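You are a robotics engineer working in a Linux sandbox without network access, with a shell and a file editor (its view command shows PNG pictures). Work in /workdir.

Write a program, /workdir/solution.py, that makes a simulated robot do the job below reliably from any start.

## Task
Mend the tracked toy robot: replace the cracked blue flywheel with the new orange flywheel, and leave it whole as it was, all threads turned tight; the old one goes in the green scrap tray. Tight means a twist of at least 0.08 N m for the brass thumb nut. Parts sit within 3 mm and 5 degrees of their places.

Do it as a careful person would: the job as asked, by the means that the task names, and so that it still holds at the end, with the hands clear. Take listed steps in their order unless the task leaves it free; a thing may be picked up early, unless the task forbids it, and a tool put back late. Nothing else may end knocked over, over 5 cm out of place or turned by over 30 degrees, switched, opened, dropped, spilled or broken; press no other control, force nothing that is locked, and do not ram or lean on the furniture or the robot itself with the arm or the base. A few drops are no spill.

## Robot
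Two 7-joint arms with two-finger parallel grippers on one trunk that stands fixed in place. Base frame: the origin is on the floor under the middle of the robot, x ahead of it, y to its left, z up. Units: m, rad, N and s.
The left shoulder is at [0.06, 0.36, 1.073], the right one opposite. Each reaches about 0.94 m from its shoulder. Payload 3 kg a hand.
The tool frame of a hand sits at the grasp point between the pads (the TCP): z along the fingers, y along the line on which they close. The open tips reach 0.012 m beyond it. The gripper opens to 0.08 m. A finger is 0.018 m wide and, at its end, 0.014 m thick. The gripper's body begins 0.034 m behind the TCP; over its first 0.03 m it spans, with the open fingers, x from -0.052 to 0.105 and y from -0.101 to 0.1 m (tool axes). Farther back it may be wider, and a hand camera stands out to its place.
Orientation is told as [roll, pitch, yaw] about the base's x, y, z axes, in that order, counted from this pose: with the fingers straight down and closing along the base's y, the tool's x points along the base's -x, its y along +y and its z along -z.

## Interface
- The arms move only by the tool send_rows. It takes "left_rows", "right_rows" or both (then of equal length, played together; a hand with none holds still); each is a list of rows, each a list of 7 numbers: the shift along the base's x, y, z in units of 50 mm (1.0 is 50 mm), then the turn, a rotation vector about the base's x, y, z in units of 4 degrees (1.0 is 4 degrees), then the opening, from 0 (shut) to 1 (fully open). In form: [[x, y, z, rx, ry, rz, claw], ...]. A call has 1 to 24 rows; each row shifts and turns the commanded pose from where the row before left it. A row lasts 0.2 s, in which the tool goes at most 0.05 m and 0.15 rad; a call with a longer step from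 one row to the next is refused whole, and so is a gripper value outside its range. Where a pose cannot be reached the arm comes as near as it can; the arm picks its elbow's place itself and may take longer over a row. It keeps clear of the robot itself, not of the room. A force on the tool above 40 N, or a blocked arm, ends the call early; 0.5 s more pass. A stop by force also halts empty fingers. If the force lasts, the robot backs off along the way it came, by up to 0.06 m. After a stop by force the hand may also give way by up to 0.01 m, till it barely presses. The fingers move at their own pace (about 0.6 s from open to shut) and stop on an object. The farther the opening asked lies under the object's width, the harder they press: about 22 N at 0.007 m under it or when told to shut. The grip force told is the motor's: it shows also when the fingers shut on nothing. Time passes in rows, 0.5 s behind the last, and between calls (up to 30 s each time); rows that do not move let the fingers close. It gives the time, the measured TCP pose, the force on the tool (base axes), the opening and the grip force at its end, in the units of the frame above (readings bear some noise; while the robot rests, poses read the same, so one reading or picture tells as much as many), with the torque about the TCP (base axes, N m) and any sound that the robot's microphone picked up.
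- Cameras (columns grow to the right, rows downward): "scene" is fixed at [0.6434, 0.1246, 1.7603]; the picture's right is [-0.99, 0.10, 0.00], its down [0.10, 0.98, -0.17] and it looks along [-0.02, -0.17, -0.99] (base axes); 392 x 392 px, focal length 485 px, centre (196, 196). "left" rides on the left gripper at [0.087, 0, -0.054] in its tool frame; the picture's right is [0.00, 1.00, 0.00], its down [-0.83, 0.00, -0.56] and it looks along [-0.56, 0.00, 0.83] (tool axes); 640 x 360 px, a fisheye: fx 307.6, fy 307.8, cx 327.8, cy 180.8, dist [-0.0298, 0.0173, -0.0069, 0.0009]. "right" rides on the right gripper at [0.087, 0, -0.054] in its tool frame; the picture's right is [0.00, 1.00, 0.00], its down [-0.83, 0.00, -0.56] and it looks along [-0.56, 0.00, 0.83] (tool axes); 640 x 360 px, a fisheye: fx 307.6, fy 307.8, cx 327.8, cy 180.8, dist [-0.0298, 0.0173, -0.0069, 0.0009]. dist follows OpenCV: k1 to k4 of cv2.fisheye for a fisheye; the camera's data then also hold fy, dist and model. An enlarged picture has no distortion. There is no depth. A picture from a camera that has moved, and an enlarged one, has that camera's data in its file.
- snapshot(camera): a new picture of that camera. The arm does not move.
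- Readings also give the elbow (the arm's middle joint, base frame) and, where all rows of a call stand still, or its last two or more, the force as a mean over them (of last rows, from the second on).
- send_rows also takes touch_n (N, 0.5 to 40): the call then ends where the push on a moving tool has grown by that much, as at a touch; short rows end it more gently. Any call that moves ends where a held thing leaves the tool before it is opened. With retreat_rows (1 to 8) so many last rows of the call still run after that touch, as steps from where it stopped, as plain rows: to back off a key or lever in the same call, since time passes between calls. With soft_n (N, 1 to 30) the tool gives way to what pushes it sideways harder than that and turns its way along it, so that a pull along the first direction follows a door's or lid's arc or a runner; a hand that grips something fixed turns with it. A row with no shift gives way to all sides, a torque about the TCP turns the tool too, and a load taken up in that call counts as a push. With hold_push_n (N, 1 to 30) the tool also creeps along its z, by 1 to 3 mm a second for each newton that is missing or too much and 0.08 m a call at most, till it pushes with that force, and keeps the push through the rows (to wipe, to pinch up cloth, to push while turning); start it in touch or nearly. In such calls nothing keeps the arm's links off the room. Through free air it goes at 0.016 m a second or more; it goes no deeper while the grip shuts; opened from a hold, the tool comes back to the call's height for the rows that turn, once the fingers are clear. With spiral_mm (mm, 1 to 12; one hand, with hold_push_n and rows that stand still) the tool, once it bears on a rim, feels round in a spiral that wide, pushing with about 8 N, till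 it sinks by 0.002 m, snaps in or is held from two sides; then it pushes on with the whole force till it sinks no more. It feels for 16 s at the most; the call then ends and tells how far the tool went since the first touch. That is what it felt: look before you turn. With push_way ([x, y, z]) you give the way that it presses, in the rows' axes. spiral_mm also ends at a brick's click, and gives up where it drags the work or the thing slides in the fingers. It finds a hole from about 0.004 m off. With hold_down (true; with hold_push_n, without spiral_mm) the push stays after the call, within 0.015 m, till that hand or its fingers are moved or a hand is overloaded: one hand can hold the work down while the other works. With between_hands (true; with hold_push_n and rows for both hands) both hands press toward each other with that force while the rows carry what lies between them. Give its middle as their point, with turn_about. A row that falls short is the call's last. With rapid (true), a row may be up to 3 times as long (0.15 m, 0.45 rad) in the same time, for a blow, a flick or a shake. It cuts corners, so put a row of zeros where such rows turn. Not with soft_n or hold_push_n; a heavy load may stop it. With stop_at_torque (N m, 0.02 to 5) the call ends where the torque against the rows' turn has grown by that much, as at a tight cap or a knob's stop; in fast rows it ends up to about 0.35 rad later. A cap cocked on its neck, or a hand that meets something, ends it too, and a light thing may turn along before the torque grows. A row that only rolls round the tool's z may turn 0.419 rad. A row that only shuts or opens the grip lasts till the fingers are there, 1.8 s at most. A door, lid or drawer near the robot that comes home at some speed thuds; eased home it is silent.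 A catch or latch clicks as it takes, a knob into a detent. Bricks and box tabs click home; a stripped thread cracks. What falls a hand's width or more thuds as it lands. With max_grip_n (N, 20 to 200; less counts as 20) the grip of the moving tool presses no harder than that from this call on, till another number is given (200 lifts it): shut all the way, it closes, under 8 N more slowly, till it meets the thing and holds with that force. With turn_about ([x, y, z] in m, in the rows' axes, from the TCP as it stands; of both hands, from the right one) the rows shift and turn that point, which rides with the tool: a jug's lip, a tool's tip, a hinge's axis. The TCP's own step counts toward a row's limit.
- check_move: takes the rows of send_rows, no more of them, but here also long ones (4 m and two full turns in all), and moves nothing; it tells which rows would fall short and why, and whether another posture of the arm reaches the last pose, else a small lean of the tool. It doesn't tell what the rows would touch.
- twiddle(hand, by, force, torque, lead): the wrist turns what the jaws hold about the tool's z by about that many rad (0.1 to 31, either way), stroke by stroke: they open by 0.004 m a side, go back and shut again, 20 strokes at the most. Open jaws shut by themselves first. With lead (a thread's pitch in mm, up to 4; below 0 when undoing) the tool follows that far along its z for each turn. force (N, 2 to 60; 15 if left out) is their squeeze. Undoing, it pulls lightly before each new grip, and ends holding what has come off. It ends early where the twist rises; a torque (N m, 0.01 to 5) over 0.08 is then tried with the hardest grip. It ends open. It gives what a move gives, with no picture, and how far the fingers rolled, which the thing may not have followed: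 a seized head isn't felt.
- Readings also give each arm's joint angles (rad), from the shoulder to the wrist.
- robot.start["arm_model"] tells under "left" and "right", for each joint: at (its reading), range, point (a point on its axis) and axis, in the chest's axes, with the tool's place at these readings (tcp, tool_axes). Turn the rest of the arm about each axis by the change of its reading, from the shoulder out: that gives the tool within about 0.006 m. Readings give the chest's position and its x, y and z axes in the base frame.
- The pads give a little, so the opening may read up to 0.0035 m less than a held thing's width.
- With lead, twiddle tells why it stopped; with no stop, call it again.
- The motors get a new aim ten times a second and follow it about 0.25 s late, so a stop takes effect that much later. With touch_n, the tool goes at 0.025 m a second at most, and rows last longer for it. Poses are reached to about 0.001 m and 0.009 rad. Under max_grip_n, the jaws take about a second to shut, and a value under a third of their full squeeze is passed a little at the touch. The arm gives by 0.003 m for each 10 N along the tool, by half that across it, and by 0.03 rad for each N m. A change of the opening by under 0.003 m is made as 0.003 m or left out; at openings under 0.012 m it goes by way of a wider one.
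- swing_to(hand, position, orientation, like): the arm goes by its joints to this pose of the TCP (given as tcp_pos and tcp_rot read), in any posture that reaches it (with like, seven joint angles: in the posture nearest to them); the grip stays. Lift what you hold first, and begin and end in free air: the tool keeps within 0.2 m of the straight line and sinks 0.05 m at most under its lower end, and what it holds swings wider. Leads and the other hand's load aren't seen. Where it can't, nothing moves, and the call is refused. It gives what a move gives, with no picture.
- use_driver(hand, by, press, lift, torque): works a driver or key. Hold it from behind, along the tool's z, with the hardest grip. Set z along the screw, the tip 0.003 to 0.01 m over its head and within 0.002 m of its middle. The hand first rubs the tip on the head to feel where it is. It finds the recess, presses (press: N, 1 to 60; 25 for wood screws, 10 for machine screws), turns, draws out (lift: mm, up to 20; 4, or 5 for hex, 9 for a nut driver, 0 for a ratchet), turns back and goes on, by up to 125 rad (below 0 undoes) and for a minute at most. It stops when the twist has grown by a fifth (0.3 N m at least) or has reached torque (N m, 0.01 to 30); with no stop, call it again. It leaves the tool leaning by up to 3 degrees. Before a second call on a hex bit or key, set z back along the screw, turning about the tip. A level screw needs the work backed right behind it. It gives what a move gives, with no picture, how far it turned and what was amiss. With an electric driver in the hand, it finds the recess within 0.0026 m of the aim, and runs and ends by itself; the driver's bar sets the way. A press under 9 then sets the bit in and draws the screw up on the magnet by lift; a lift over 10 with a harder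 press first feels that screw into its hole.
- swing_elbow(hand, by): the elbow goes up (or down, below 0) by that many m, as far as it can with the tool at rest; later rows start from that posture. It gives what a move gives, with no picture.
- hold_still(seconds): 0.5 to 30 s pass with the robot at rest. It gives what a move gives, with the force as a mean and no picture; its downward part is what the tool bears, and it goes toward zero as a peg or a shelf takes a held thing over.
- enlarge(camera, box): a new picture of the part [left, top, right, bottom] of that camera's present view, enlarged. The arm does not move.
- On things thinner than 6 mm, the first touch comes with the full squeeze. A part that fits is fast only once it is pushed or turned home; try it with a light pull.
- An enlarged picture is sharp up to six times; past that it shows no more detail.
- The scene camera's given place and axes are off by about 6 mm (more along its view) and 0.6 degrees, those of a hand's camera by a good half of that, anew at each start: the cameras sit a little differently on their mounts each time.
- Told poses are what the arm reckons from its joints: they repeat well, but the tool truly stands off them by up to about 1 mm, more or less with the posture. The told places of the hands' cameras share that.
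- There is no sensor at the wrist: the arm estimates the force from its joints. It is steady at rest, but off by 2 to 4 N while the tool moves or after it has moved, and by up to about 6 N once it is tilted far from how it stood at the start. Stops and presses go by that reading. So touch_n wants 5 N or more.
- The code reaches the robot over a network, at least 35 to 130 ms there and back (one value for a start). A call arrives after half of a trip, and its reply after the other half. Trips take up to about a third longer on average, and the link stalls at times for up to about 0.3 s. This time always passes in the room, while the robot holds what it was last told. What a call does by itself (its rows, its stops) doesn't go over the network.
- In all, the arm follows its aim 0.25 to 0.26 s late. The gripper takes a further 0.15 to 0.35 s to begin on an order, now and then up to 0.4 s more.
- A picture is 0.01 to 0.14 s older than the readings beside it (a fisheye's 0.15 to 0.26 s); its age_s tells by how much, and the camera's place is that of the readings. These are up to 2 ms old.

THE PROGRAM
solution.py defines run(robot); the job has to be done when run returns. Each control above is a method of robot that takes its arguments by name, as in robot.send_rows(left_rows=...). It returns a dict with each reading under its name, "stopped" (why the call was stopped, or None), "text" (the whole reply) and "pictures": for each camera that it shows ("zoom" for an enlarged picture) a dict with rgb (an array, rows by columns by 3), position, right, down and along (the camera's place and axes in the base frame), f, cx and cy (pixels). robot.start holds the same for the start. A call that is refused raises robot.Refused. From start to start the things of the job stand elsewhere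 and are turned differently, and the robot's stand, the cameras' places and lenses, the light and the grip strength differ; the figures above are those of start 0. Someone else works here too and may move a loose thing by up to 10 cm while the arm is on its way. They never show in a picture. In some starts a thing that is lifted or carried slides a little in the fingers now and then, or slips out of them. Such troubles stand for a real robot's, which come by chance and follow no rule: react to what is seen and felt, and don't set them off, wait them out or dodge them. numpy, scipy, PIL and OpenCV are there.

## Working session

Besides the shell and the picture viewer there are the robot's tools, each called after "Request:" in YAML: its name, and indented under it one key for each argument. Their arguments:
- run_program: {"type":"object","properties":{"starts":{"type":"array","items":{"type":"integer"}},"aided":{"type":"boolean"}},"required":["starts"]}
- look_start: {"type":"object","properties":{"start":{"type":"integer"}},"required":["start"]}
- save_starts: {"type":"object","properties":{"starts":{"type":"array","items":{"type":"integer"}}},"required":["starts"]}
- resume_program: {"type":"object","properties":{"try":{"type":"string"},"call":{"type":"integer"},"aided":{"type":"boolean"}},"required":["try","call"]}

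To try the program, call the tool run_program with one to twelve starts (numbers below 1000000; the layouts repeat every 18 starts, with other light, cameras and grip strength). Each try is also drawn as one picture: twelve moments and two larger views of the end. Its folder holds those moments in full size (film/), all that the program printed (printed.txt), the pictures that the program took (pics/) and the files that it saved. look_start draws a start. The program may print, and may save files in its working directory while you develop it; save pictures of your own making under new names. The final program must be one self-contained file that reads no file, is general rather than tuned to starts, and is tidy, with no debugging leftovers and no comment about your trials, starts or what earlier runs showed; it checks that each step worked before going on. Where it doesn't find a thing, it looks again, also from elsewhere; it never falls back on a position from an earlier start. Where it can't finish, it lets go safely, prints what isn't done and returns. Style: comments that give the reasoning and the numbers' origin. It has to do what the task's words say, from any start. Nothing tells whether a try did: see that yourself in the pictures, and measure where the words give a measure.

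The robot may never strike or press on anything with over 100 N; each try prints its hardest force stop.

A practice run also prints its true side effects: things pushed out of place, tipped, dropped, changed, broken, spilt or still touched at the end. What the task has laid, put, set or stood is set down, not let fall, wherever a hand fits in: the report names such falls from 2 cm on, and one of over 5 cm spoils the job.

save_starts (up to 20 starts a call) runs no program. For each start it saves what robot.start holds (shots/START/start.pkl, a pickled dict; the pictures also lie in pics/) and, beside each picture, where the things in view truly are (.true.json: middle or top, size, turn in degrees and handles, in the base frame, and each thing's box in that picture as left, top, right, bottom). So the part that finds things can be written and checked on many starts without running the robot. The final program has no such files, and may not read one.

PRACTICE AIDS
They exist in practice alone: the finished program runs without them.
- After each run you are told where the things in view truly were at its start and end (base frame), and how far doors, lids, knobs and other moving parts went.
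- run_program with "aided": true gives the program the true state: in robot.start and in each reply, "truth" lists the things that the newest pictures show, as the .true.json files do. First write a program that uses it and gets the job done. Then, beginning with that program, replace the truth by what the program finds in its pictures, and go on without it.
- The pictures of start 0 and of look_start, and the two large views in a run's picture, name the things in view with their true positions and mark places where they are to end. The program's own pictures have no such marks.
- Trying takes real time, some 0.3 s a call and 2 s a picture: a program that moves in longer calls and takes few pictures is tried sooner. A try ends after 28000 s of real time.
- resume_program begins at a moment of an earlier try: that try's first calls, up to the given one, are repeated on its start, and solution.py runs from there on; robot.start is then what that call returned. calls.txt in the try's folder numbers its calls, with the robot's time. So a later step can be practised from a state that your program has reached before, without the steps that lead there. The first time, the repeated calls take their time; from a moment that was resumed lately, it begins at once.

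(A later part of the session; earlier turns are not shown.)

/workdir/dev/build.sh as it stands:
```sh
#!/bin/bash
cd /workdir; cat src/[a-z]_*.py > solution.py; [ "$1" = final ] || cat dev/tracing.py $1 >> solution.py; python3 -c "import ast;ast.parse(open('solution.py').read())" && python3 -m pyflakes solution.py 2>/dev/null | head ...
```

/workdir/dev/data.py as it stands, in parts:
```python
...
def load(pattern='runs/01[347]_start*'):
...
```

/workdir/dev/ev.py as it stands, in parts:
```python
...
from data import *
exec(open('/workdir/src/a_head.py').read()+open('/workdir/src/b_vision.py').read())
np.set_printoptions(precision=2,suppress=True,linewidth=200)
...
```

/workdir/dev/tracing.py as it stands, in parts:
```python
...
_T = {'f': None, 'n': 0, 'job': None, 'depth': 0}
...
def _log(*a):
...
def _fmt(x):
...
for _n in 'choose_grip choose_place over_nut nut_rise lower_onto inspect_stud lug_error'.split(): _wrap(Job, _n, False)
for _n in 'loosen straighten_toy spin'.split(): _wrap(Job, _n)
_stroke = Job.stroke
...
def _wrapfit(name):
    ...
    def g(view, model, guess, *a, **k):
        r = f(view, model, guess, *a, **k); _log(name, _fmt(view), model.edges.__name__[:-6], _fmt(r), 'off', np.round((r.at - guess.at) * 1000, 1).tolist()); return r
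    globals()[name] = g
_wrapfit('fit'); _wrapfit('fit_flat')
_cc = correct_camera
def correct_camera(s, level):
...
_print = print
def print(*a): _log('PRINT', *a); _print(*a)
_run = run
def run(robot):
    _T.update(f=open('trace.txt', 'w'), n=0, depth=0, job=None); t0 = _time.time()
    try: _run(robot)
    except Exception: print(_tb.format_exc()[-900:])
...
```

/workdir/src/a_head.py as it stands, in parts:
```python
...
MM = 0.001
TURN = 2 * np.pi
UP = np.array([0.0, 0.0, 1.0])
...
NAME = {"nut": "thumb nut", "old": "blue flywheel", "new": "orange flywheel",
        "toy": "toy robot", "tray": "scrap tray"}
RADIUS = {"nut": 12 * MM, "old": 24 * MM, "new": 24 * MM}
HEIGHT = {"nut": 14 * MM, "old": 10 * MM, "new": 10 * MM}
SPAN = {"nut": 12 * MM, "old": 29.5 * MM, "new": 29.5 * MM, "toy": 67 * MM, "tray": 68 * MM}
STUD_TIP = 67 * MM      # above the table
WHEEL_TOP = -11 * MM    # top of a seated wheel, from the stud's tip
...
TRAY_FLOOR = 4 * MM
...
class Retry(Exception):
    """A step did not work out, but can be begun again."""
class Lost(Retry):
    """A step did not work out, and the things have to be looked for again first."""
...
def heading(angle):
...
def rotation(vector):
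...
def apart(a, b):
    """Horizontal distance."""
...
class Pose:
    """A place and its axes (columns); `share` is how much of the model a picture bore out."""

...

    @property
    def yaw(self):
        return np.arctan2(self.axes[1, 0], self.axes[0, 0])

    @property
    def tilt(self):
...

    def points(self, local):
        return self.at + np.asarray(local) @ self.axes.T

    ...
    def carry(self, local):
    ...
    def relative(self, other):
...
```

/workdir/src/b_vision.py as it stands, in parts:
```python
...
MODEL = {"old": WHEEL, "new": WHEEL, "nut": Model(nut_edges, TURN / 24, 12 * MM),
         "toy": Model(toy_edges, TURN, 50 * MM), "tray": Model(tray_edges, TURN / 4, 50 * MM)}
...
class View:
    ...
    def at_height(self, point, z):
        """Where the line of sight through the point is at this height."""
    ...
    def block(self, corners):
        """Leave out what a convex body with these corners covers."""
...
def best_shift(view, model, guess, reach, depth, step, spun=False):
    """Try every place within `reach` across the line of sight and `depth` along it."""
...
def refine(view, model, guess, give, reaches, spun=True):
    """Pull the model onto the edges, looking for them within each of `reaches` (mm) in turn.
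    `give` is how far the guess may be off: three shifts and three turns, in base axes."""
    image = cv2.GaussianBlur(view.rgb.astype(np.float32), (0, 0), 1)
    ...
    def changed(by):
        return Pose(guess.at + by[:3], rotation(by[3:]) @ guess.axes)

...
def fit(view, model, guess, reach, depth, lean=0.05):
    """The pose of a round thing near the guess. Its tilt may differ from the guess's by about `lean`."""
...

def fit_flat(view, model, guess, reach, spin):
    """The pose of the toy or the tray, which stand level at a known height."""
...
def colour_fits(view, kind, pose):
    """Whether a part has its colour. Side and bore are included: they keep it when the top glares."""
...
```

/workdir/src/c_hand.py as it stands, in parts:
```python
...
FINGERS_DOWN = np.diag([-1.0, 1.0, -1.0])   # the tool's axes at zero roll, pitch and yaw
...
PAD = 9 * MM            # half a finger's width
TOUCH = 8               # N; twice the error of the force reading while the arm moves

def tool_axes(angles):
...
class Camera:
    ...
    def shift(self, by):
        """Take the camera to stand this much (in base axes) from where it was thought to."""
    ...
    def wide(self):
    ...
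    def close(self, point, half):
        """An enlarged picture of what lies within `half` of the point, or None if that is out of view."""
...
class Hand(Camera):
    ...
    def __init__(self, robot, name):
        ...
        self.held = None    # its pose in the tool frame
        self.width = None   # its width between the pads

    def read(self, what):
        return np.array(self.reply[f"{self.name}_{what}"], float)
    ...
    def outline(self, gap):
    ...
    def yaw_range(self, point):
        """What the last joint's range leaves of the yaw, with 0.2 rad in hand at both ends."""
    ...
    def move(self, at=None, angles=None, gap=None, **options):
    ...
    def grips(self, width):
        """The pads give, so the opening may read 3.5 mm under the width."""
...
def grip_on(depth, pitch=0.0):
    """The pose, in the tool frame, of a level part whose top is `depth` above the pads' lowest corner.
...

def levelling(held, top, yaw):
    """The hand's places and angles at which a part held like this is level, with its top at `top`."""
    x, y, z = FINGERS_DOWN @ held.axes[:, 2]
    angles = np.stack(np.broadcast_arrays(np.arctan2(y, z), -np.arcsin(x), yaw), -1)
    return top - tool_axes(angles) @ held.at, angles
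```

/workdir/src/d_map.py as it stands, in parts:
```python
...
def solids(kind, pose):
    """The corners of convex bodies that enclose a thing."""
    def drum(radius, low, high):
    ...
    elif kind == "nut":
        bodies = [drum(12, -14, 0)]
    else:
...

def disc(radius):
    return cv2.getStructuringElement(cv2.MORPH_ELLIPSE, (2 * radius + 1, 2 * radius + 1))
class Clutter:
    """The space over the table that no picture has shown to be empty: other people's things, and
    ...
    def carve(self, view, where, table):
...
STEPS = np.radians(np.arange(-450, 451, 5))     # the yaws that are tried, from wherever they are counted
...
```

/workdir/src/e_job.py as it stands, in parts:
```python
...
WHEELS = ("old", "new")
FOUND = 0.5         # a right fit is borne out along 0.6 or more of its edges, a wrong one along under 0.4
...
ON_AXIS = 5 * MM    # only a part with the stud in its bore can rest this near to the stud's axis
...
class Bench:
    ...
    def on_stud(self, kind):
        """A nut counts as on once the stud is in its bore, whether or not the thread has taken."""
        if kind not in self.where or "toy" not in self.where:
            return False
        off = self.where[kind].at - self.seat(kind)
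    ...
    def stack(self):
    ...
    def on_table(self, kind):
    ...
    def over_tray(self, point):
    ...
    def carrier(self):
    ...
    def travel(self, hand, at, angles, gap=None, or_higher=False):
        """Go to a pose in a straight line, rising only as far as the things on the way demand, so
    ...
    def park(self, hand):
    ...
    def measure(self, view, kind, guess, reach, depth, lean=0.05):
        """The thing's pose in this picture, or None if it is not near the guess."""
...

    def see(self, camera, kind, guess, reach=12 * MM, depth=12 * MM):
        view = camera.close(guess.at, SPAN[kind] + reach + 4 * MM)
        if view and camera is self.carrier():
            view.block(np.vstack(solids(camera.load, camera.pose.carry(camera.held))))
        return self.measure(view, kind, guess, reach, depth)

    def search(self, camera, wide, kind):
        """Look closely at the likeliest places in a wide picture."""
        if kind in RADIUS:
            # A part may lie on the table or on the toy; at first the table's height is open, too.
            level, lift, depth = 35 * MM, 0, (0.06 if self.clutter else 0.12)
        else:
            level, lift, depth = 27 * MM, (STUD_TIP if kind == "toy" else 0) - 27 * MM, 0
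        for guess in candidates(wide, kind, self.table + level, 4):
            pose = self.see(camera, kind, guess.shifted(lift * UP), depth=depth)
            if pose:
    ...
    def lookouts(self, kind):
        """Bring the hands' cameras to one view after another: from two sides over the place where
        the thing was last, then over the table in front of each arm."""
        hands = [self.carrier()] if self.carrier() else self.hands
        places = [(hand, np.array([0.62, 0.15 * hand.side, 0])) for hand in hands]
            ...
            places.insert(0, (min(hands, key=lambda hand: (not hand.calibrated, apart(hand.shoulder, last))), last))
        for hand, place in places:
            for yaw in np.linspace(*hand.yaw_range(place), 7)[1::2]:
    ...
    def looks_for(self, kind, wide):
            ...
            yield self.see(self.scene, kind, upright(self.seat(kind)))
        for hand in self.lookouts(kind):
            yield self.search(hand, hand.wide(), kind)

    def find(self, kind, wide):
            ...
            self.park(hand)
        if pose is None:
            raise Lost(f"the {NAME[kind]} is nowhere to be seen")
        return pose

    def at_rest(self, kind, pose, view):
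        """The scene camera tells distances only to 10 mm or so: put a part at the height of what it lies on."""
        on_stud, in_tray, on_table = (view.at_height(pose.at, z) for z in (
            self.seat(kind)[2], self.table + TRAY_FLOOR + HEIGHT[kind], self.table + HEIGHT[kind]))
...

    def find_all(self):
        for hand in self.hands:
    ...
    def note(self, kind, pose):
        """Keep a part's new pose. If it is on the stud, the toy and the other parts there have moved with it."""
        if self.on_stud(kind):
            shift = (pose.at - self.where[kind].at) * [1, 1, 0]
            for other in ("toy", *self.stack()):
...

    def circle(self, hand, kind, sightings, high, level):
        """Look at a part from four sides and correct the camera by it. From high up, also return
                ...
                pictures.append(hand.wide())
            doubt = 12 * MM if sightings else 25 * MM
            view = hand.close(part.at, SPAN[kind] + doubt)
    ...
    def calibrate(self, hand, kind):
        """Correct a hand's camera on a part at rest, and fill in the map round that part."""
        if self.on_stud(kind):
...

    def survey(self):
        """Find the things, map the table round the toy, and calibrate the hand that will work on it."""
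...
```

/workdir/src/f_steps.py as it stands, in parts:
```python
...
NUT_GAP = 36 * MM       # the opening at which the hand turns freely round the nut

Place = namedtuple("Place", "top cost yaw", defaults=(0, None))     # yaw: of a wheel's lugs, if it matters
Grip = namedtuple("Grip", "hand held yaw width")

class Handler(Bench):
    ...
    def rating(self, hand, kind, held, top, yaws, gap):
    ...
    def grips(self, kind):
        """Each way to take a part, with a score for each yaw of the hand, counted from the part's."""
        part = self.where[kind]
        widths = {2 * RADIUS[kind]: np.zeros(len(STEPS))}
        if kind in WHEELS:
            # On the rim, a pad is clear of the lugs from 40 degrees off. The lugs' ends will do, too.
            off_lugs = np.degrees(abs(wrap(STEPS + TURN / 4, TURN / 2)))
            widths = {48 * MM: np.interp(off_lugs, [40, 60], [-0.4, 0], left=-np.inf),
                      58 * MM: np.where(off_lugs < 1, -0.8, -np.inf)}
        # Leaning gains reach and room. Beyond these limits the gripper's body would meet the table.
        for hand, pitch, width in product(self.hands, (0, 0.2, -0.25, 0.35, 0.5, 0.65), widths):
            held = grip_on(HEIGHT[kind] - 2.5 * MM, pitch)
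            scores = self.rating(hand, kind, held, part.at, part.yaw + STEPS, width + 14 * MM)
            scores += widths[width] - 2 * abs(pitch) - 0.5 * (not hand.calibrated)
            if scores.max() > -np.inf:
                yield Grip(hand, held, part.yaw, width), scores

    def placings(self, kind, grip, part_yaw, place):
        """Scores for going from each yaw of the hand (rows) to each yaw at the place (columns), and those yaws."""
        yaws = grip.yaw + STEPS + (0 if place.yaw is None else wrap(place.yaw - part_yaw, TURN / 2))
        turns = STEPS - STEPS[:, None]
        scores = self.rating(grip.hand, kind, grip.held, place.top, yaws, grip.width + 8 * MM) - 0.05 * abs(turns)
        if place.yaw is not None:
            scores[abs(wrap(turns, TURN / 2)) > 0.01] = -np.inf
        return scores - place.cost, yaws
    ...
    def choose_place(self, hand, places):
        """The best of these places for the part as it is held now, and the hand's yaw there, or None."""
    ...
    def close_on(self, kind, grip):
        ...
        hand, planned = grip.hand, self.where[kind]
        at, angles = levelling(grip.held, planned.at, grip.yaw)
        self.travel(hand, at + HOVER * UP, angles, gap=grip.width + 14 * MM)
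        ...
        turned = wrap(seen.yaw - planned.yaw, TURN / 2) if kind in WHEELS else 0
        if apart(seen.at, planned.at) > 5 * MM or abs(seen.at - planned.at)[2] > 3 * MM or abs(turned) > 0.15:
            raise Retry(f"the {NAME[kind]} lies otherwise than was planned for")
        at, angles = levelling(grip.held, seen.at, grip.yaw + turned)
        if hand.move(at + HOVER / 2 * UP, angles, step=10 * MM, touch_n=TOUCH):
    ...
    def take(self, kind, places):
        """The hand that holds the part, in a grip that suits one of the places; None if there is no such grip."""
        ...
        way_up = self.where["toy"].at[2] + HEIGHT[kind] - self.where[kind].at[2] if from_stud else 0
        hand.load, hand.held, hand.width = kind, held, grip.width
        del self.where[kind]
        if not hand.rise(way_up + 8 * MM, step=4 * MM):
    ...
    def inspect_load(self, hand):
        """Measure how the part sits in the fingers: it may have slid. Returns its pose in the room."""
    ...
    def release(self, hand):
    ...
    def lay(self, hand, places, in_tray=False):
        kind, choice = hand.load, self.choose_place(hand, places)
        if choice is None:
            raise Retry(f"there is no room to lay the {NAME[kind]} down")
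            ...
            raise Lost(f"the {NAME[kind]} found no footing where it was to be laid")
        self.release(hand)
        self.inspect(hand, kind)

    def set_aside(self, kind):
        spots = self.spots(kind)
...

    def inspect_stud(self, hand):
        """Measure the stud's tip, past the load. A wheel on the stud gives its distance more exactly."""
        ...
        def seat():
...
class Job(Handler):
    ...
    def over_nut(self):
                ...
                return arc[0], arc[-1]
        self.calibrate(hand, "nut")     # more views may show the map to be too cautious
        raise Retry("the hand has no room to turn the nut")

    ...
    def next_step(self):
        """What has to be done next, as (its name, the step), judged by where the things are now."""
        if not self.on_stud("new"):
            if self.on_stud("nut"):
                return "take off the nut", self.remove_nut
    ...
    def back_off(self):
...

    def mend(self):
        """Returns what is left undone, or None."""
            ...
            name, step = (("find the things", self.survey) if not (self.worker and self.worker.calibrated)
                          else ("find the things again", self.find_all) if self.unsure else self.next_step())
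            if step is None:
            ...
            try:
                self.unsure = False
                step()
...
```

```bash
cd /workdir && cat > dev/firm.sh <<'E'
#!/bin/bash
for r in "$@"; do echo "== $r"; awk '/ loosen| tighten|straighten_toy|align_wheel/{printf "\n%s: ",$2} / stroke -?[0-9]/{f=$8; n=$9" "$10} /FIRM/{printf "%s F%s %s%s | ",n,f,substr($4,1,1),$6} /lug_error/{printf "lug %.1f ",$4*57.3} END{print ""}' $r/trace.txt | tr -d '['; done
E
chmod +x dev/firm.sh; dev/firm.sh runs/024_start{0,3,2,7}; grep "STOP\|PRINT" runs/024_start{0,3}/trace.txt | grep -v "force on the tool changed" | cut -c6-230
```

```text
== runs/024_start0

loosen: n0 t-117 F10 F0.4 | n18 t-117 F14 T0.1 | n40 t-117 F14 T0.1 | n63 t-117 F14 T0.2 | 
tighten: n49 t-118 F15 F0.0 | n31 t-118 F16 T-0.4 | n12 t-117 F13 T-0.2 | n-11 t-117 F14 T0.2 | n-33 t-117 F17 T0.0 | n-55 t-117 F16 T0.1 | n-78 t-117 F15 T-0.0 | n-99 t-118 F14 T0.5 | n-121 t-118 F14 T-0.1 | n-144 t-118 F13 F4.8 | n-160 t-123 F16 F2.9 | lug 3.1 
align_wheel: lug 5.2 lug 0.4 lug 0.4 
== runs/024_start3

loosen: n0 t-178 F13 T0.3 | n19 t-178 F15 T0.2 | n42 t-178 F15 T0.2 | 
tighten: n-57 t-174 F12 F0.0 | n-84 t-174 F17 T-0.9 | n-110 t-173 F17 T-0.5 | n-132 t-173 F14 T-0.4 | n-154 t-173 F12 T1.0 | n-177 t-173 F11 T3.6 | n171 t-177 F14 F1.1 | n172 t-179 F11 F7.0 | lug 1.5 lug 1.5 
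== runs/024_start2

loosen: n0 t-145 F12 F-0.0 | n14 t-145 F19 T-0.0 | n35 t-145 F18 T-0.0 | n58 t-145 F14 T0.0 | 
tighten: n-6 t-148 F16 T-1.4 | n-27 t-149 F15 T-0.1 | n-50 t-149 F17 T-0.0 | n-73 t-148 F14 T-0.0 | n-96 t-148 F17 T0.2 | n-118 t-148 F15 T-0.3 | n-141 t-148 F14 T0.1 | n-163 t-148 F13 T-0.1 | n175 t-148 F12 T12.9 | 
straighten_toy: lug -1.6 lug -1.6 
== runs/024_start7

loosen: n0 t-126 F11 F0.1 | n16 t-126 F13 T-0.4 | n40 t-127 F13 T0.0 | n61 t-126 F18 T-0.3 | 
024_start0/trace.txt: 341.2 PRINT Trying to put on the new wheel: the orange flywheel lies otherwise than was planned for.
024_start0/trace.txt: 361.7 PRINT Trying to put on the new wheel: the orange flywheel could not be seen from enough sides.
024_start0/trace.txt: 640.5 PRINT The toy robot is mended.
024_start3/trace.txt: 260.6     STOP right stopped in row 5 (right hand): the held thing left the tool; the commanded  goal [ 0.7194 -0.023   0.8905  0.     -0.      0.3414  0.    ] at [ 0.7192 -0.0237  0.8775] F [-0.4  0.3  
024_start3/trace.txt: 260.6 PRINT Trying to lay the old wheel in the tray: the blue flywheel could not be lifted.
024_start3/trace.txt: 523.0 PRINT The toy robot is mended.
```

```bash
cd /workdir && sed -n '/set_aside nut/,$p' runs/024_start7/trace.txt | grep -v "find \|  -> \|camera\|fit_flat" | cut -c1-215 | awk 'NR<22 || (NR>50 && NR<112)'
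```

```text
 232.0   set_aside nut
 232.0     take nut [Place([0.679, 0.09, 0.815]) Place([0.664, 0.09, 0.815]) Place([0.679, 0.06, 0.815])]
 232.0       choose_grip nut [Place([0.679, 0.09, 0.815]) Place([0.664, 0.09, 0.815]) Place([0.679, 0.06, 0.815])] -> Grip(left lean 0.00 yaw -0.34 w 0.024)
 232.0       close_on nut Grip(left lean 0.00 yaw -0.34 w 0.024)
 235.1         fit pic34 nut <[0.7545, 0.0176, 0.8775] yaw -30.9 tilt 0.3 s 0.88> off [0.0, 0.6, 0.2]
 238.7         fit pic35 nut <[0.7543, 0.0171, 0.8774] yaw -30.9 tilt 0.2 s 0.90> off [-0.2, -0.5, -0.1]
 240.3       try_lifting_nut left
 241.5         fit pic36 wheel <[0.7542, 0.0172, 0.8573] yaw 53.7 tilt 0.2 s 0.82> off [-0.3, 0.2, 0.1]
 243.1       fit pic37 nut <[0.7547, 0.0173, 0.8941] yaw -30.9 tilt 0.2 s 0.93> off [0.2, 0.3, -0.2]
 243.1     lay left [Place([0.679, 0.09, 0.815]) Place([0.664, 0.09, 0.815]) Place([0.679, 0.06, 0.815])]
 243.1       choose_place left [Place([0.679, 0.09, 0.815]) Place([0.664, 0.09, 0.815]) Place([0.679, 0.06, 0.815])] -> [Place([0.664, 0.09, 0.815]) -0.5150]
 245.6       STOP left stopped in row 9 (left hand): the held thing left the tool; the commanded p goal [ 0.6642  0.0898  0.8274 -0.0044  0.006  -0.515   0.    ] at [0.6996 0.0625 0.8636] F [ 0.1  1.1 -1. ] gap 0.0
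 245.6 PRINT Trying to take off the nut: the left hand was stopped on its way.
 245.6 back_off
 245.6   release left
 248.2 find_all
 254.1     fit pic41 nut <[0.7075, 0.0718, 0.866] yaw -40.8 tilt 1.2 s 0.23> off [7.8, 9.5, 2.5]
 254.1     fit pic42 nut <[0.7236, 0.0953, 0.814] yaw -0.9 tilt 0.6 s 0.64> off [5.1, 6.8, -22.3]
 254.1     fit pic43 wheel <[0.7541, 0.0174, 0.8571] yaw 55.4 tilt 0.4 s 0.95> off [-0.4, 0.4, -0.1]
 254.1     fit pic44 wheel <[0.6246, 0.0081, 0.8096] yaw 40.8 tilt 0.5 s 0.94> off [0.2, 0.3, -1.7]
 254.1 scrap_old
 311.2   fit pic58 wheel <[0.7547, 0.0182, 0.8568] yaw 54.7 tilt 0.2 s 0.87> off [-0.1, 0.8, -0.2]
 311.2 mount nut
 311.2   take nut [Place([0.754, 0.018, 0.871])]
 311.2     choose_grip nut [Place([0.754, 0.018, 0.871])] -> Grip(left lean 0.00 yaw -0.45 w 0.024)
 311.2     close_on nut Grip(left lean 0.00 yaw -0.45 w 0.024)
 314.6       fit pic59 nut <[0.7245, 0.0959, 0.8099] yaw -1.1 tilt 0.2 s 0.81> off [1.2, 1.0, -5.4]
 314.6 PRINT Trying to put the nut back on: the thumb nut lies otherwise than was planned for.
 314.6 back_off
 316.3 mount nut
 316.3   take nut [Place([0.754, 0.018, 0.871])]
 316.3     choose_grip nut [Place([0.754, 0.018, 0.871])] -> None
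 316.3   set_aside nut
 316.3     take nut [Place([0.634, 0.015, 0.815]) Place([0.634, 0.03, 0.815]) Place([0.649, 0.045, 0.815])]
 316.3       choose_grip nut [Place([0.634, 0.015, 0.815]) Place([0.634, 0.03, 0.815]) Place([0.649, 0.045, 0.815])] -> None
 316.3     calibrate left nut
 322.2       fit pic61 nut <[0.7251, 0.0966, 0.8113] yaw -1.2 tilt 0.1 s 0.67> off [0.6, 0.7, 1.3]
 326.3       fit pic63 nut <[0.7269, 0.0944, 0.8164] yaw -2.7 tilt 1.4 s 0.37> off [2.2, 0.4, 1.2]
 330.3       fit pic65 nut <[0.7251, 0.0984, 0.8143] yaw -1.2 tilt 0.4 s 0.63> off [0.4, 4.4, -1.0]
 334.4       fit pic67 nut <[0.7243, 0.0959, 0.8155] yaw -1.3 tilt 0.1 s 0.70> off [-0.5, -0.3, 0.2]
 337.3       fit pic68 nut <[0.7245, 0.0964, 0.8144] yaw -1.3 tilt 0.1 s 0.81> off [-0.1, 0.2, -0.9]
 341.3       fit pic69 nut <[0.7249, 0.096, 0.8146] yaw -1.1 tilt 0.3 s 0.79> off [0.3, -0.2, -0.7]
 345.2       fit pic70 nut <[0.7244, 0.0961, 0.8148] yaw -1.2 tilt 0.2 s 0.80> off [-0.2, -0.1, -0.4]
 349.2       fit pic71 nut <[0.7243, 0.0965, 0.8146] yaw -1.1 tilt 0.2 s 0.82> off [-0.3, 0.3, -0.7]
 349.2 PRINT Trying to put the nut back on: there is no way to take the thumb nut.
 349.2 back_off
 350.9 mount nut
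 350.9   take nut [Place([0.754, 0.018, 0.871])]
 350.9     choose_grip nut [Place([0.754, 0.018, 0.871])] -> Grip(left lean 0.00 yaw -0.46 w 0.024)
 350.9     close_on nut Grip(left lean 0.00 yaw -0.46 w 0.024)
 356.7       fit pic72 nut <[0.7246, 0.0962, 0.8152] yaw -1.2 tilt 0.1 s 0.79> off [0.1, 0.0, -0.1]
 360.4       fit pic73 nut <[0.7244, 0.0962, 0.8149] yaw -1.2 tilt 0.2 s 0.71> off [-0.3, -0.1, -0.4]
 363.1     fit pic74 nut <[0.7247, 0.0963, 0.8227] yaw -1.4 tilt 0.0 s 0.71> off [0.2, 0.2, -0.1]
 363.1   choose_place left [Place([0.754, 0.018, 0.871])] -> [Place([0.754, 0.018, 0.871]) -0.4563]
 366.8   fit pic75 wheel <[0.7552, 0.0178, 0.8619] yaw 55.4 tilt 0.2 s 0.84> off [0.5, -0.4, 5.1]
 366.8 PRINT Trying to put the nut back on: the stud is not where it was.
 366.8 back_off
 366.8 find_all
 399.8     fit pic94 wheel <[0.6906, -0.1282, 0.8139] yaw 76.9 tilt 0.5 s 0.20> off [0.7, 0.7, -0.4]
 399.8     fit pic95 wheel <[0.6849, -0.1397, 0.824] yaw 59.6 tilt 0.8 s 0.22> off [-0.6, -10.7, -12.3]
 399.8     fit pic96 wheel <[0.7613, -0.0338, 0.7962] yaw -82.3 tilt 0.3 s 0.10> off [11.3, 9.7, -40.1]
 399.8     fit pic97 wheel <[0.726, -0.1008, 0.7741] yaw -83.7 tilt 1.1 s 0.13> off [12.0, 2.7, -62.2]
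 399.8     fit pic98 wheel <[0.6459, -0.0981, 0.8734] yaw -86.5 tilt 0.5 s 0.11> off [-17.1, 5.4, 37.1]
 399.8     fit pic99 wheel <[0.7487, 0.0147, 0.8545] yaw -45.4 tilt 0.6 s 0.13> off [-7.9, -3.5, -3.0]
 404.7     fit pic101 wheel <[0.6898, -0.1291, 0.8201] yaw 59.8 tilt 0.2 s 0.89> off [-4.7, -1.6, -16.2]
 404.7     fit pic102 wheel <[0.7579, 0.0303, 0.8656] yaw 80.5 tilt 0.8 s 0.14> off [2.6, 12.4, 3.8]
 404.7     fit pic103 wheel <[0.6878, -0.1281, 0.8252] yaw 70.0 tilt 1.4 s 0.25> off [2.3, 0.9, -11.1]
 404.7     fit pic104 wheel <[0.8962, -0.1262, 0.7677] yaw -57.4 tilt 0.2 s 0.20> off [27.7, -10.7, -68.6]
 404.7     fit pic105 wheel <[0.7481, -0.0362, 0.8274] yaw 74.8 tilt 0.3 s 0.10> off [-1.9, 7.3, -8.9]
 404.7     fit pic106 wheel <[0.8833, -0.0648, 0.7954] yaw -42.5 tilt 0.9 s 0.22> off [14.8, -9.3, -40.9]
 404.7     fit pic107 wheel <[0.7593, 0.0309, 0.861] yaw 79.2 tilt 1.3 s 0.17> off [2.7, 12.7, 3.4]
 409.7     STOP left stopped in row 11 (left hand): the held thing left the tool; the commanded  goal [ 0.7704  0.0385  1.0413  0.      0.     -3.0408  0.    ] at [0.754  0.0069 1.0419] F [-1.1 -0.3  0.5] gap 0.0
 409.7 back_off
 409.7   release left
 412.2 find_all
 419.5     fit pic112 nut <[0.7641, 0.0147, 1.0433] yaw -157.0 tilt 0.9 s 0.18> off [9.7, 7.8, 1.4]
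 419.5     fit pic113 nut <[0.6254, -0.0115, 0.8145] yaw 6.6 tilt 1.0 s 0.56> off [2.9, 3.5, -21.8]
 419.5     fit pic114 wheel <[0.6907, -0.1282, 0.8132] yaw 59.8 tilt 0.4 s 0.93> off [-0.1, 0.8, -2.1]
 419.5     fit pic115 wheel <[0.7545, 0.0186, 0.8566] yaw 58.4 tilt 0.1 s 0.92> off [-0.7, 0.7, -5.3]
 419.5 mount nut
 419.5   take nut [Place([0.754, 0.018, 0.872])]
 419.5     choose_grip nut [Place([0.754, 0.018, 0.872])] -> Grip(left lean 0.00 yaw 0.73 w 0.024)
```

```bash
cd /workdir && grep "STOP.*left the tool\|PRINT\|inspect_stud\|fit.*stud" runs/024_start7/trace.txt | cut -c1-250; python3 dev/tile.py dev/t.png 4 400 runs/024_start7/p0{42,59,73,74,75,68}.png runs/024_start7/p113.png runs/024_start7/film/$(ls runs/024_start7/film | tail -1); grep -l "left the tool" runs/*/printed.txt runs/*/trace.txt 2>/dev/null
```

```text
 245.6       STOP left stopped in row 9 (left hand): the held thing left the tool; the commanded p goal [ 0.6642  0.0898  0.8274 -0.0044  0.006  -0.515   0.    ] at [0.6996 0.0625 0.8636] F [ 0.1  1.1 -1. ] gap 0.0
 245.6 PRINT Trying to take off the nut: the left hand was stopped on its way.
 297.0   fit pic54 stud <[0.7544, 0.0175, 0.8683] yaw -0.0 tilt 0.3 s 0.91> off [0.1, -0.4, -0.1]
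 297.0   inspect_stud left -> [0.7544, 0.0175, 0.8683]
 314.6 PRINT Trying to put the nut back on: the thumb nut lies otherwise than was planned for.
 349.2 PRINT Trying to put the nut back on: there is no way to take the thumb nut.
 366.8 PRINT Trying to put the nut back on: the stud is not where it was.
 409.7     STOP left stopped in row 11 (left hand): the held thing left the tool; the commanded  goal [ 0.7704  0.0385  1.0413  0.      0.     -3.0408  0.    ] at [0.754  0.0069 1.0419] F [-1.1 -0.3  0.5] gap 0.0
 409.7 PRINT Trying to find the things again: the left hand was stopped on its way.
 434.3 PRINT Trying to put the nut back on: the thumb nut is not seen between the fingers.
 438.5 PRINT Trying to put the nut back on: the stud is not where it was.
 470.9 PRINT Trying to put the nut back on: the stud is not where it was.
 504.1 PRINT Trying to put the nut back on: the stud is not where it was.
 508.8     STOP left stopped in row 4 (left hand): the held thing left the tool; the commanded p goal [ 0.7705  0.0404  1.0413  0.      0.     -3.0384  0.    ] at [0.7614 0.0198 0.9185] F [ 0.9  0.8 -2.9] gap 0.0
 508.8 PRINT Trying to find the things again: the left hand was stopped on its way.
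 554.8 PRINT Trying to put the nut back on: there is no way to take the thumb nut.
 562.4 PRINT Not done: could not put the nut back on, nor do what comes after it.
runs/024_start3/trace.txt
runs/024_start7/trace.txt
```

View /workdir/dev/t.png

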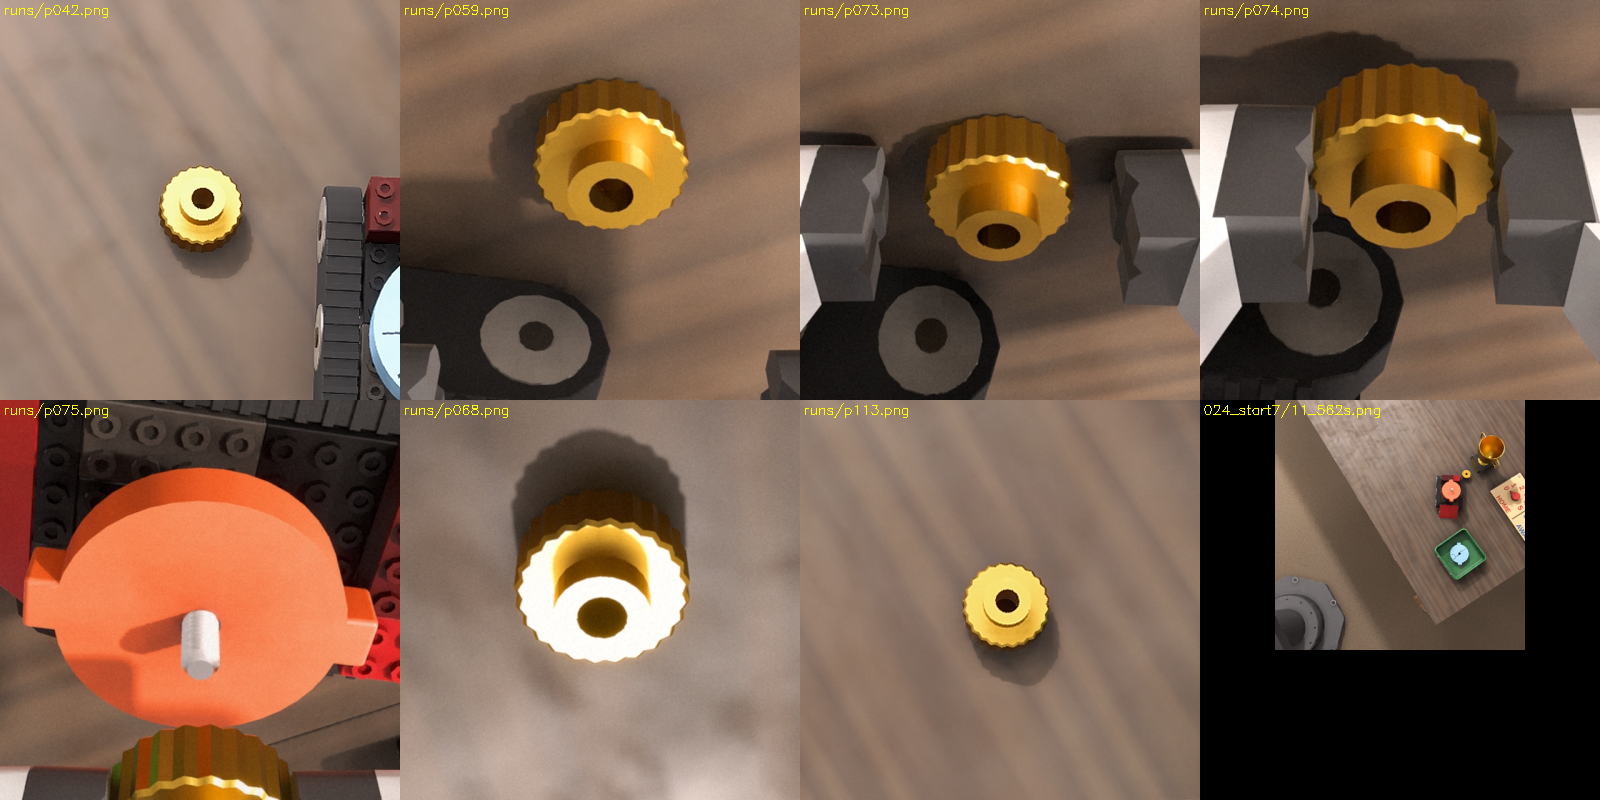

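```bash
cd /workdir && python3 - <<'E'
def sub(s,a,b,n=1):
    assert s.count(a)>=1,a
    return s.replace(a,b)
def cut(s,a,b,new):
    i=s.index(a); j=s.index(b,i); return s[:i]+new+s[j:]

s=open('src/a_head.py').read()
s=sub(s,'''STUD_TIP = ''','''RIM = {"nut": 8.4 * MM, "old": 10 * MM, "new": 10 * MM}     # the height of what the pads can hold
STUD_TIP = ''')
s=sub(s,'''    def points(self, local):''','''    @property
    def tumbled(self):
        return self.tilt > 0.15     # a level part is measured within 0.04 rad of level

    def points(self, local):''')
open('src/a_head.py','w').write(s)

s=open('src/b_vision.py').read()
s=sub(s,'three shifts and three turns, in base axes.','three shifts in base axes and three turns in its own.')
s=sub(s,'rotation(by[3:]) @ guess.axes','guess.axes @ rotation(by[3:])')
s=sub(s,'def fit_flat(','''def fit_tumbled(view, kind, middle, reach, depth):
    """The pose of a part that may lie any way up: try attitudes 18 degrees apart and fit the best few.
    A wheel is the same from both sides."""
    model, found = MODEL[kind], []
    for tilt in np.arange(11 if kind == "nut" else 6) * TURN / 20:
        for way in np.linspace(0, TURN, max(1, round(20 * np.sin(tilt))), endpoint=False):
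            axes = rotation(tilt * heading(way))
            guess = Pose(middle + HEIGHT[kind] / 2 * axes[:, 2], axes)
            found.append(best_shift(view, model, guess, reach, depth, model.size / 9))
    found.sort(key=lambda pose: -pose.share)
    return max((fit(view, model, pose, 3 * MM, min(depth, 20 * MM), lean=0.2) for pose in found[:5]),
               key=lambda pose: pose.share)


def fit_flat(''')
open('src/b_vision.py','w').write(s)

s=open('src/c_hand.py').read()
s=sub(s,'''TOUCH = 8 ''','''LEANS = (-0.25, 0, 0.2, 0.35, 0.5, 0.65)    # pitches; beyond them the gripper's body would meet the table
TOUCH = 8 ''')
s=cut(s,'def levelling(','    return top - tool','''def levelling(held, top, yaw):
    """The hand's places and angles at which a part held like this is level, or as nearly level as
    the hand can lean, with its top at `top`."""
    x, y, z = FINGERS_DOWN @ held.axes[:, 2]
    pitch = np.clip(-np.arctan2(x, z), LEANS[0] - 0.05, LEANS[-1] + 0.05)
    angles = np.stack(np.broadcast_arrays(np.arctan2(y, max(z, 0.5)), pitch, yaw), -1)
''')
s=sub(s,'''        self.width = None   # its width between the pads
''','''        self.width = None   # its width between the pads
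        self.doubts = 0     # searches made since it was taken
''')
open('src/c_hand.py','w').write(s)

s=open('src/d_map.py').read()
s=sub(s,'bodies = [drum(12, -14, 0)]','bodies = [drum(12, -8.4, 0), drum(6.5, -14, -8.4)]')
s=sub(s,'def disc(','''def grip_point(kind, pose):
    """Where the top of a level part would be that is gripped at the same place as this one: the pads
    reach 5 mm below the middle of a tumbled part's rim, but stay 2.5 mm above what it lies on."""
    if not pose.tumbled:
        return pose.at
    middle = pose.points(-RIM[kind] / 2 * UP)
    tips = max(middle[2] - 5 * MM, np.vstack(solids(kind, pose))[:, 2].min() + 2.5 * MM)
    return np.array([*middle[:2], tips + HEIGHT[kind] - 2.5 * MM])


def disc(''')
open('src/d_map.py','w').write(s)

s=open('src/e_job.py').read()
s=sub(s,'''        if kind not in self.where or "toy" not in self.where:
''','''        if kind not in self.where or "toy" not in self.where or self.where[kind].tilt > 0.3:
''')
s=cut(s,'    def see(self','    def search(self','''    def see(self, camera, kind, guess, reach=12 * MM, depth=12 * MM):
        view = camera.close(guess.at, SPAN[kind] + reach + 4 * MM)
        if view is None:
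            return None
        if camera is self.carrier():
            view.block(np.vstack(solids(camera.load, camera.pose.carry(camera.held))))
        pose = self.measure(view, kind, guess, reach, depth)
        # A part that has fallen may lie any way up, and the nut's outline is much the same upside down.
        if kind in self.fallen and not (pose and pose.share > 0.88):
            other = fit_tumbled(view, kind, (pose or guess).points(-HEIGHT[kind] / 2 * UP), reach, min(depth, 40 * MM))
            if other.share > (pose.share + 0.02 if pose else FOUND + 0.1) and colour_fits(view, kind, other):
                return other
        return pose

''')
s=sub(s,'''        self.unsure = False ''','''        self.fallen = set()     # the parts that may no longer lie level
        self.unsure = False ''')
s=cut(s,'''        hands = [self.carrier()] if self.carrier()''','        for hand, place in places','''        places = [(hand, np.array([0.62, 0.15 * hand.side, 0])) for hand in self.hands]
        if kind in self.where:
            last = self.where[kind].at
            places.insert(0, (min(self.hands, key=lambda hand: (not hand.calibrated, apart(hand.shoulder, last))), last))
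''')
s=sub(s,'''        for hand in self.lookouts(kind):
            yield self.search(hand, hand.wide(), kind)
''','''        # A loaded hand looks only from where it is. What it does not find, its own arm may well hide.
        for hand in [self.carrier()] if self.carrier() else self.lookouts(kind):
            yield self.search(hand, hand.wide(), kind)
        if self.carrier():
            yield self.where[kind]
''')
s=sub(s,'''        if pose is None:
            raise Lost(f"the {NAME[kind]} is nowhere''','''        if pose is None:
            self.fallen.update({kind} & RADIUS.keys())
            raise Lost(f"the {NAME[kind]} is nowhere''')
s=cut(s,'        on_stud, in_tray, on_table = (','    def find_all','''        height = pose.at[2] - np.vstack(solids(kind, pose))[:, 2].min() if pose.tumbled else HEIGHT[kind]
        at = view.at_height(pose.at, self.seat(kind)[2])
        if pose.tumbled or apart(at, self.where["toy"].at) > ON_AXIS:
            at = view.at_height(pose.at, self.table + height + TRAY_FLOOR * self.over_tray(pose.at))
        return Pose(at, pose.axes) if abs(at[2] - pose.at[2]) < 22 * MM else pose

''')
s=cut(s,'    def circle(self','            doubt = 12','''    def orbit(self, hand, kind, high):
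        """Bring the hand's camera to four sides of a part, each round to others than the round before."""
        self.rounds += high
        yaws = np.linspace(*hand.yaw_range(self.where[kind].at) + [0.3, -0.3], 4) + (0, 0, 0.3, -0.3)[self.rounds % 4]
        for yaw in yaws if high else yaws[::-1]:
            at = self.where[kind].at + (0.22 * UP - 0.08 * heading(yaw) if high else 0.065 * UP)
            self.travel(hand, at, [0, 0, yaw], gap=0.08, or_higher=True)
            yield self.where[kind]

    def circle(self, hand, kind, sightings, high, level):
        """Look at a part from four sides and correct the camera by it. From high up, also return
        wide pictures for the map."""
        pictures = []
        for part in self.orbit(hand, kind, high):
            if high:
                pictures.append(hand.wide())
''')
s=cut(s,'''        """Correct a hand's camera on a part at rest''','        if self.on_stud(kind):\n            kind = self.stack()','''        """Correct a hand's camera on a level part at rest, and fill in the map round that part."""
        if self.where[kind].tumbled:
            kind = min(RADIUS, key=lambda kind: (self.where[kind].tumbled, apart(hand.shoulder, self.where[kind].at)))
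''')
s=sub(s,'''    def survey(self):''','''    def extend_map(self, hand, kind):
        """Where there seems to be no room, more views may show that the map is only too cautious."""
        if not hand.calibrated:
            self.calibrate(hand, kind)
        for _ in self.orbit(hand, kind, True):
            self.clutter.carve(hand.wide(), self.where, self.table)

    def survey(self):''')
open('src/e_job.py','w').write(s)

s=open('src/f_steps.py').read()
s=cut(s,'''        part = self.where[kind]
        widths =''','    def placings','''        part = self.where[kind]
        yaws = part.yaw + STEPS
        closing = abs(heading(yaws + TURN / 4) @ part.axes)     # the line on which the pads close, in the part's axes
        widths = {2 * RADIUS[kind]: 0}
        if kind in WHEELS:
            # On the rim, a pad is clear of the lugs from 40 degrees off. The lugs' ends will do, too.
            off_lugs = np.degrees(np.arctan2(closing[:, 1], closing[:, 0]))
            widths = {48 * MM: np.interp(off_lugs, [40, 60], [-0.4, 0], left=-np.inf),
                      58 * MM: np.where(off_lugs < (20 if part.tumbled else 2.5), -0.8, -np.inf)}
        # The pads have to meet a tumbled part's rim squarely, and the hand should be able to lean it level.
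        axis = part.axes[:, 2] * (-1 if part.tilt > UPSIDE_DOWN else 1)
        slant = np.arctan2(heading(yaws) @ axis, axis[2]) * part.tumbled
        for hand, pitch, width in product(self.hands, LEANS, widths):
            held = grip_on(HEIGHT[kind] - 2.5 * MM, pitch)
            scores = self.rating(hand, kind, held, grip_point(kind, part), yaws, width + 14 * MM)
            scores += widths[width] - 2 * abs(pitch) - 0.5 * (not hand.calibrated)
            scores -= 4 * abs(pitch - slant - np.clip(pitch - slant, LEANS[0], LEANS[-1]))
            scores -= np.interp(closing[:, 2], [0.05, 0.2], [0, 1], right=np.inf)
            if scores.max() > -np.inf:
                yield Grip(hand, held, part.yaw, width), scores

''')
s=sub(s,'''
Place = namedtuple(''','''UPSIDE_DOWN = 2.4       # a tilt beyond which the nut settles on its head

Place = namedtuple(''')
s=sub(s,"at, angles = levelling(grip.held, planned.at, grip.yaw)","at, angles = levelling(grip.held, grip_point(kind, planned), grip.yaw)")
s=sub(s,'''        if apart(seen.at, planned.at) > 5 * MM or abs(seen.at - planned.at)[2] > 3 * MM or abs(turned) > 0.15:
''','''        if apart(seen.at, planned.at) > 5 * MM or abs(seen.at - planned.at)[2] > 3 * MM \\
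                or max(abs(turned), planned.relative(seen).tilt) > 0.15:
''')
s=sub(s,"at, angles = levelling(grip.held, seen.at, grip.yaw + turned)","at, angles = levelling(grip.held, grip_point(kind, seen), grip.yaw + turned)")
s=sub(s,"        hand.load, hand.held, hand.width = kind, held, grip.width\n","        hand.load, hand.held, hand.width, hand.doubts = kind, held, grip.width, 0\n")
s=sub(s,'''        kind, choice = hand.load, self.choose_place(hand, places)
''','''        # A part that the hand cannot bring level touches down early, with its edge or a fingertip.
        kind, (at, angles) = hand.load, levelling(hand.held, np.zeros(3), 0)
        lowest = Pose(at, tool_axes(angles)).points(np.vstack([*solids(kind, hand.held), hand.outline(hand.width)]))[:, 2].min()
        early = (0.5 * MM - lowest - HEIGHT[kind]) * UP
        choice = self.choose_place(hand, [place._replace(top=place.top + early) for place in places])
''')
s=cut(s,'    def set_aside(self','    def inspect_stud','''    def turn_over(self, giver):
        """Pass an upside-down nut to the other hand, which then holds it the right way up. The two face
        each other with their fingers crosswise, high enough for their bodies to clear what is on the table."""
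        taker = next(hand for hand in self.hands if hand is not giver)
        middle = np.array([min(np.mean(self.area, 0)[0], 0.65), 0, self.table + 0.24])
        giving, taking = ([-hand.side * TURN / 4, hand.side * TURN / 8, 0] for hand in (giver, taker))
        x, _, z = giver.held.axes[:, 2]
        giving = tool_axes(giving) @ rotation([0, -np.arctan2(x, z), 0])    # less the lean that it took the nut with
        self.travel(giver, middle + [0, 0.04 * giver.side, 0], [0, 0, 0])
        arrived = giver.move(middle, Rotation.from_matrix(giving @ FINGERS_DOWN).as_euler("xyz"), step=15 * MM)
        grip, along = grip_on(HEIGHT["nut"] - 4 * MM), tool_axes(taking)[:, 2]
        if arrived and taker.move(middle - 0.1 * along, taking, gap=NUT_GAP + 6 * MM):
            with suppress(Retry):
                nut = self.inspect_load(giver)
                at = nut.at - tool_axes(taking) @ grip.at
                if taker.move(at - 25 * MM * along) and taker.move(at, step=5 * MM):
                    taker.move(gap=0)
        if taker.grips(giver.width):
            taker.load, taker.held, taker.width = "nut", taker.pose.relative(nut), giver.width
            giver.load, giver, taker = None, taker, giver
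        # From here on the giver is the hand that has the nut.
        taker.move(gap=NUT_GAP + 6 * MM)
        taker.move(taker.aim[:3] - 0.08 * taker.pose.axes[:, 2], step=15 * MM)
        self.park(taker)
        giver.move(angles=[0, 0, 0])
        seen = None if giver.calibrated else self.see(giver, "nut", giver.pose.carry(giver.held), 10 * MM, 10 * MM)
        if seen:
            giver.shift(giver.pose.carry(giver.held).at - seen.at)

    def set_aside(self, kind):
        """Lay a part level on a free place on the table."""
        spots = self.spots(kind)
        hand = self.take(kind, spots)
        if hand is None:
            self.extend_map(min(self.hands, key=lambda hand: apart(hand.shoulder, self.where[kind].at)), kind)
            raise Retry(f"there is no way to take the {NAME[kind]}")
        if kind == "nut" and hand.pose.carry(hand.held).tilt > UPSIDE_DOWN:
            self.turn_over(hand)
        self.lay(self.carrier(), spots)

''')
s=sub(s,'''        self.calibrate(hand, "nut")     # more views may show the map to be too cautious
''','''        self.extend_map(hand, "nut")
''')
s=sub(s,'''        if not self.on_stud("new"):
            if self.on_stud("nut"):''','''        for kind in ("nut", "new"):
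            if kind in self.where and self.where[kind].tumbled:
                return f"lay the {NAME[kind]} level again", partial(self.set_aside, kind)
        if not self.on_stud("new"):
            if self.on_stud("nut"):''')
s=sub(s,'''                self.release(hand)
                self.robot.hold_still''','''                self.fallen.add(hand.load)
                self.release(hand)
                self.robot.hold_still''')
s=sub(s,'''    def mend(self):''','''    def look_again(self):
        """A loaded hand is in the way of a full search, so at the second doubt it lays its load down."""
        hand = self.carrier()
        if hand:
            hand.doubts += 1
            if hand.doubts == 2:
                self.set_aside(hand.load)
        self.find_all()

    def mend(self):''')
s=sub(s,'"find the things again", self.find_all','"find the things again", self.look_again')
open('src/f_steps.py','w').write(s)

s=open('dev/tracing.py').read()
s=sub(s,"'loosen straighten_toy spin'","'loosen straighten_toy spin turn_over extend_map'")
s=sub(s,"_cc = correct_camera",'''_ft = fit_tumbled
def fit_tumbled(view, kind, *a):
    t = _time.time(); _T['depth'] += 3; r = _ft(view, kind, *a); _T['depth'] -= 3; _log('TUMBLED', _fmt(view), kind, _fmt(r), f'{_time.time()-t:.1f}s'); return r
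_cc = correct_camera''')
s=sub(s,"r = f(view, model, guess, *a, **k); _log(name,","r = f(view, model, guess, *a, **k)\n        if k.get('lean') != 0.2: _log(name,")
s=sub(s,"np.round((r.at - guess.at) * 1000, 1).tolist()); return r","np.round((r.at - guess.at) * 1000, 1).tolist())\n        return r")
s=sub(s,"_run = run\n",'''class _Rb:
    def __init__(s, r): s.r, s.calls = r, 0; s.start, s.Refused = r.start, r.Refused
    def __getattr__(s, k):
        f = getattr(s.r, k)
        def g(**a): s.calls += 1; s.last = f(**a); return s.last
        return g
def _dump(j):
    d = {k: v for k, v in j.__dict__.items() if k not in ('robot', 'scene', 'hands', 'worker', 'where', 'clutter')}
    def cam(c): return {k: ((v.at, v.axes, 'P') if isinstance(v, Pose) else v) for k, v in c.__dict__.items() if k != 'robot'}
    for c in j.hands: c.reply = {k: v for k, v in c.reply.items() if k != 'pictures'}
    import gzip; _pickle.dump((d, [cam(c) for c in (j.scene, *j.hands)], j.hands.index(j.worker), {k: (p.at, p.axes) for k, p in j.where.items()}, j.clutter.__dict__), gzip.open(f'state{j.robot.calls}.pkl', 'wb', 1)); _log('STATE', j.robot.calls)
def _load(robot, path):
    import gzip; d, cams, w, where, cl = _pickle.load(gzip.open(path)); j = Job.__new__(Job); j.__dict__.update(d); j.robot = robot; objs = []
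    for cls, c in zip((Camera, Hand, Hand), cams):
        o = cls.__new__(cls); o.__dict__.update({k: (Pose(*v[:2]) if isinstance(v, tuple) and v[-1] == 'P' else v) for k, v in c.items()}); o.robot = robot; objs.append(o)
    j.scene, j.hands = objs[0], objs[1:]; j.worker = j.hands[w]; j.where = {k: Pose(*v) for k, v in where.items()}; j.clutter = Clutter.__new__(Clutter); j.clutter.__dict__.update(cl); _T['job'] = j; return j
_ns = Job.next_step
def _n2(self): _dump(self); return _ns(self)
Job.next_step = _n2
_run = run
''')
s=sub(s,"try: _run(robot)","try: _run(_Rb(robot))")
open('dev/tracing.py','w').write(s)
E
cat > dev/x.py <<'E'
def _truth(j, kind):
    name = {'nut': 'brass thumb nut', 'new': 'orange flywheel', 'old': 'cracked blue flywheel'}[kind]
    t = [t for t in j.robot.snapshot(camera='scene').get('truth', []) if t['name'] == name and 'centre' in t]
    return t and (t[0]['centre'], t[0]['tilt'])
def _until(j, done, most=8):
    for _ in range(most):
        if not j.unsure and done(): return True
        name, step = ('again', j.look_again) if j.unsure else j.next_step()
        try: j.unsure = False; step()
        except (Retry, j.robot.Refused) as r:
            print(f'Trying to {name}: {r}.'); j.unsure = isinstance(r, Lost); j.back_off()
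def _drop(j, kind, height, pitch=None, at=None):
    spots = j.spots(kind); h = j.take(kind, spots); place, yaw = j.choose_place(h, spots)
    p, a = levelling(h.held, (place.top if at is None else at) + height * UP, yaw)
    if pitch: a = a + [0, pitch, 0]
    j.travel(h, p, a); h.move(gap=0.07); j.back_off(); j.look_again(); j.unsure = False
    w = j.where[kind]; _print('DROP', kind, height, pitch, 'truth', _truth(j, kind), 'seen', np.round(w.points(-HEIGHT[kind] / 2 * UP), 3), round(np.degrees(w.tilt)), flush=True)
def _run(robot):
    j = Job(robot); j.survey()
    _until(j, lambda: j.on_table('nut')); _dump(j)
    for height, pitch in ((0.045, None), (0.03, 0.5), (0.06, None)):
        _drop(j, 'nut', height, pitch)
        _print('righted', _until(j, lambda: j.on_table('nut') and not j.where['nut'].tumbled), _truth(j, 'nut')); _dump(j)
E
dev/build.sh dev/x.py
```

```text
1879 solution.py
```

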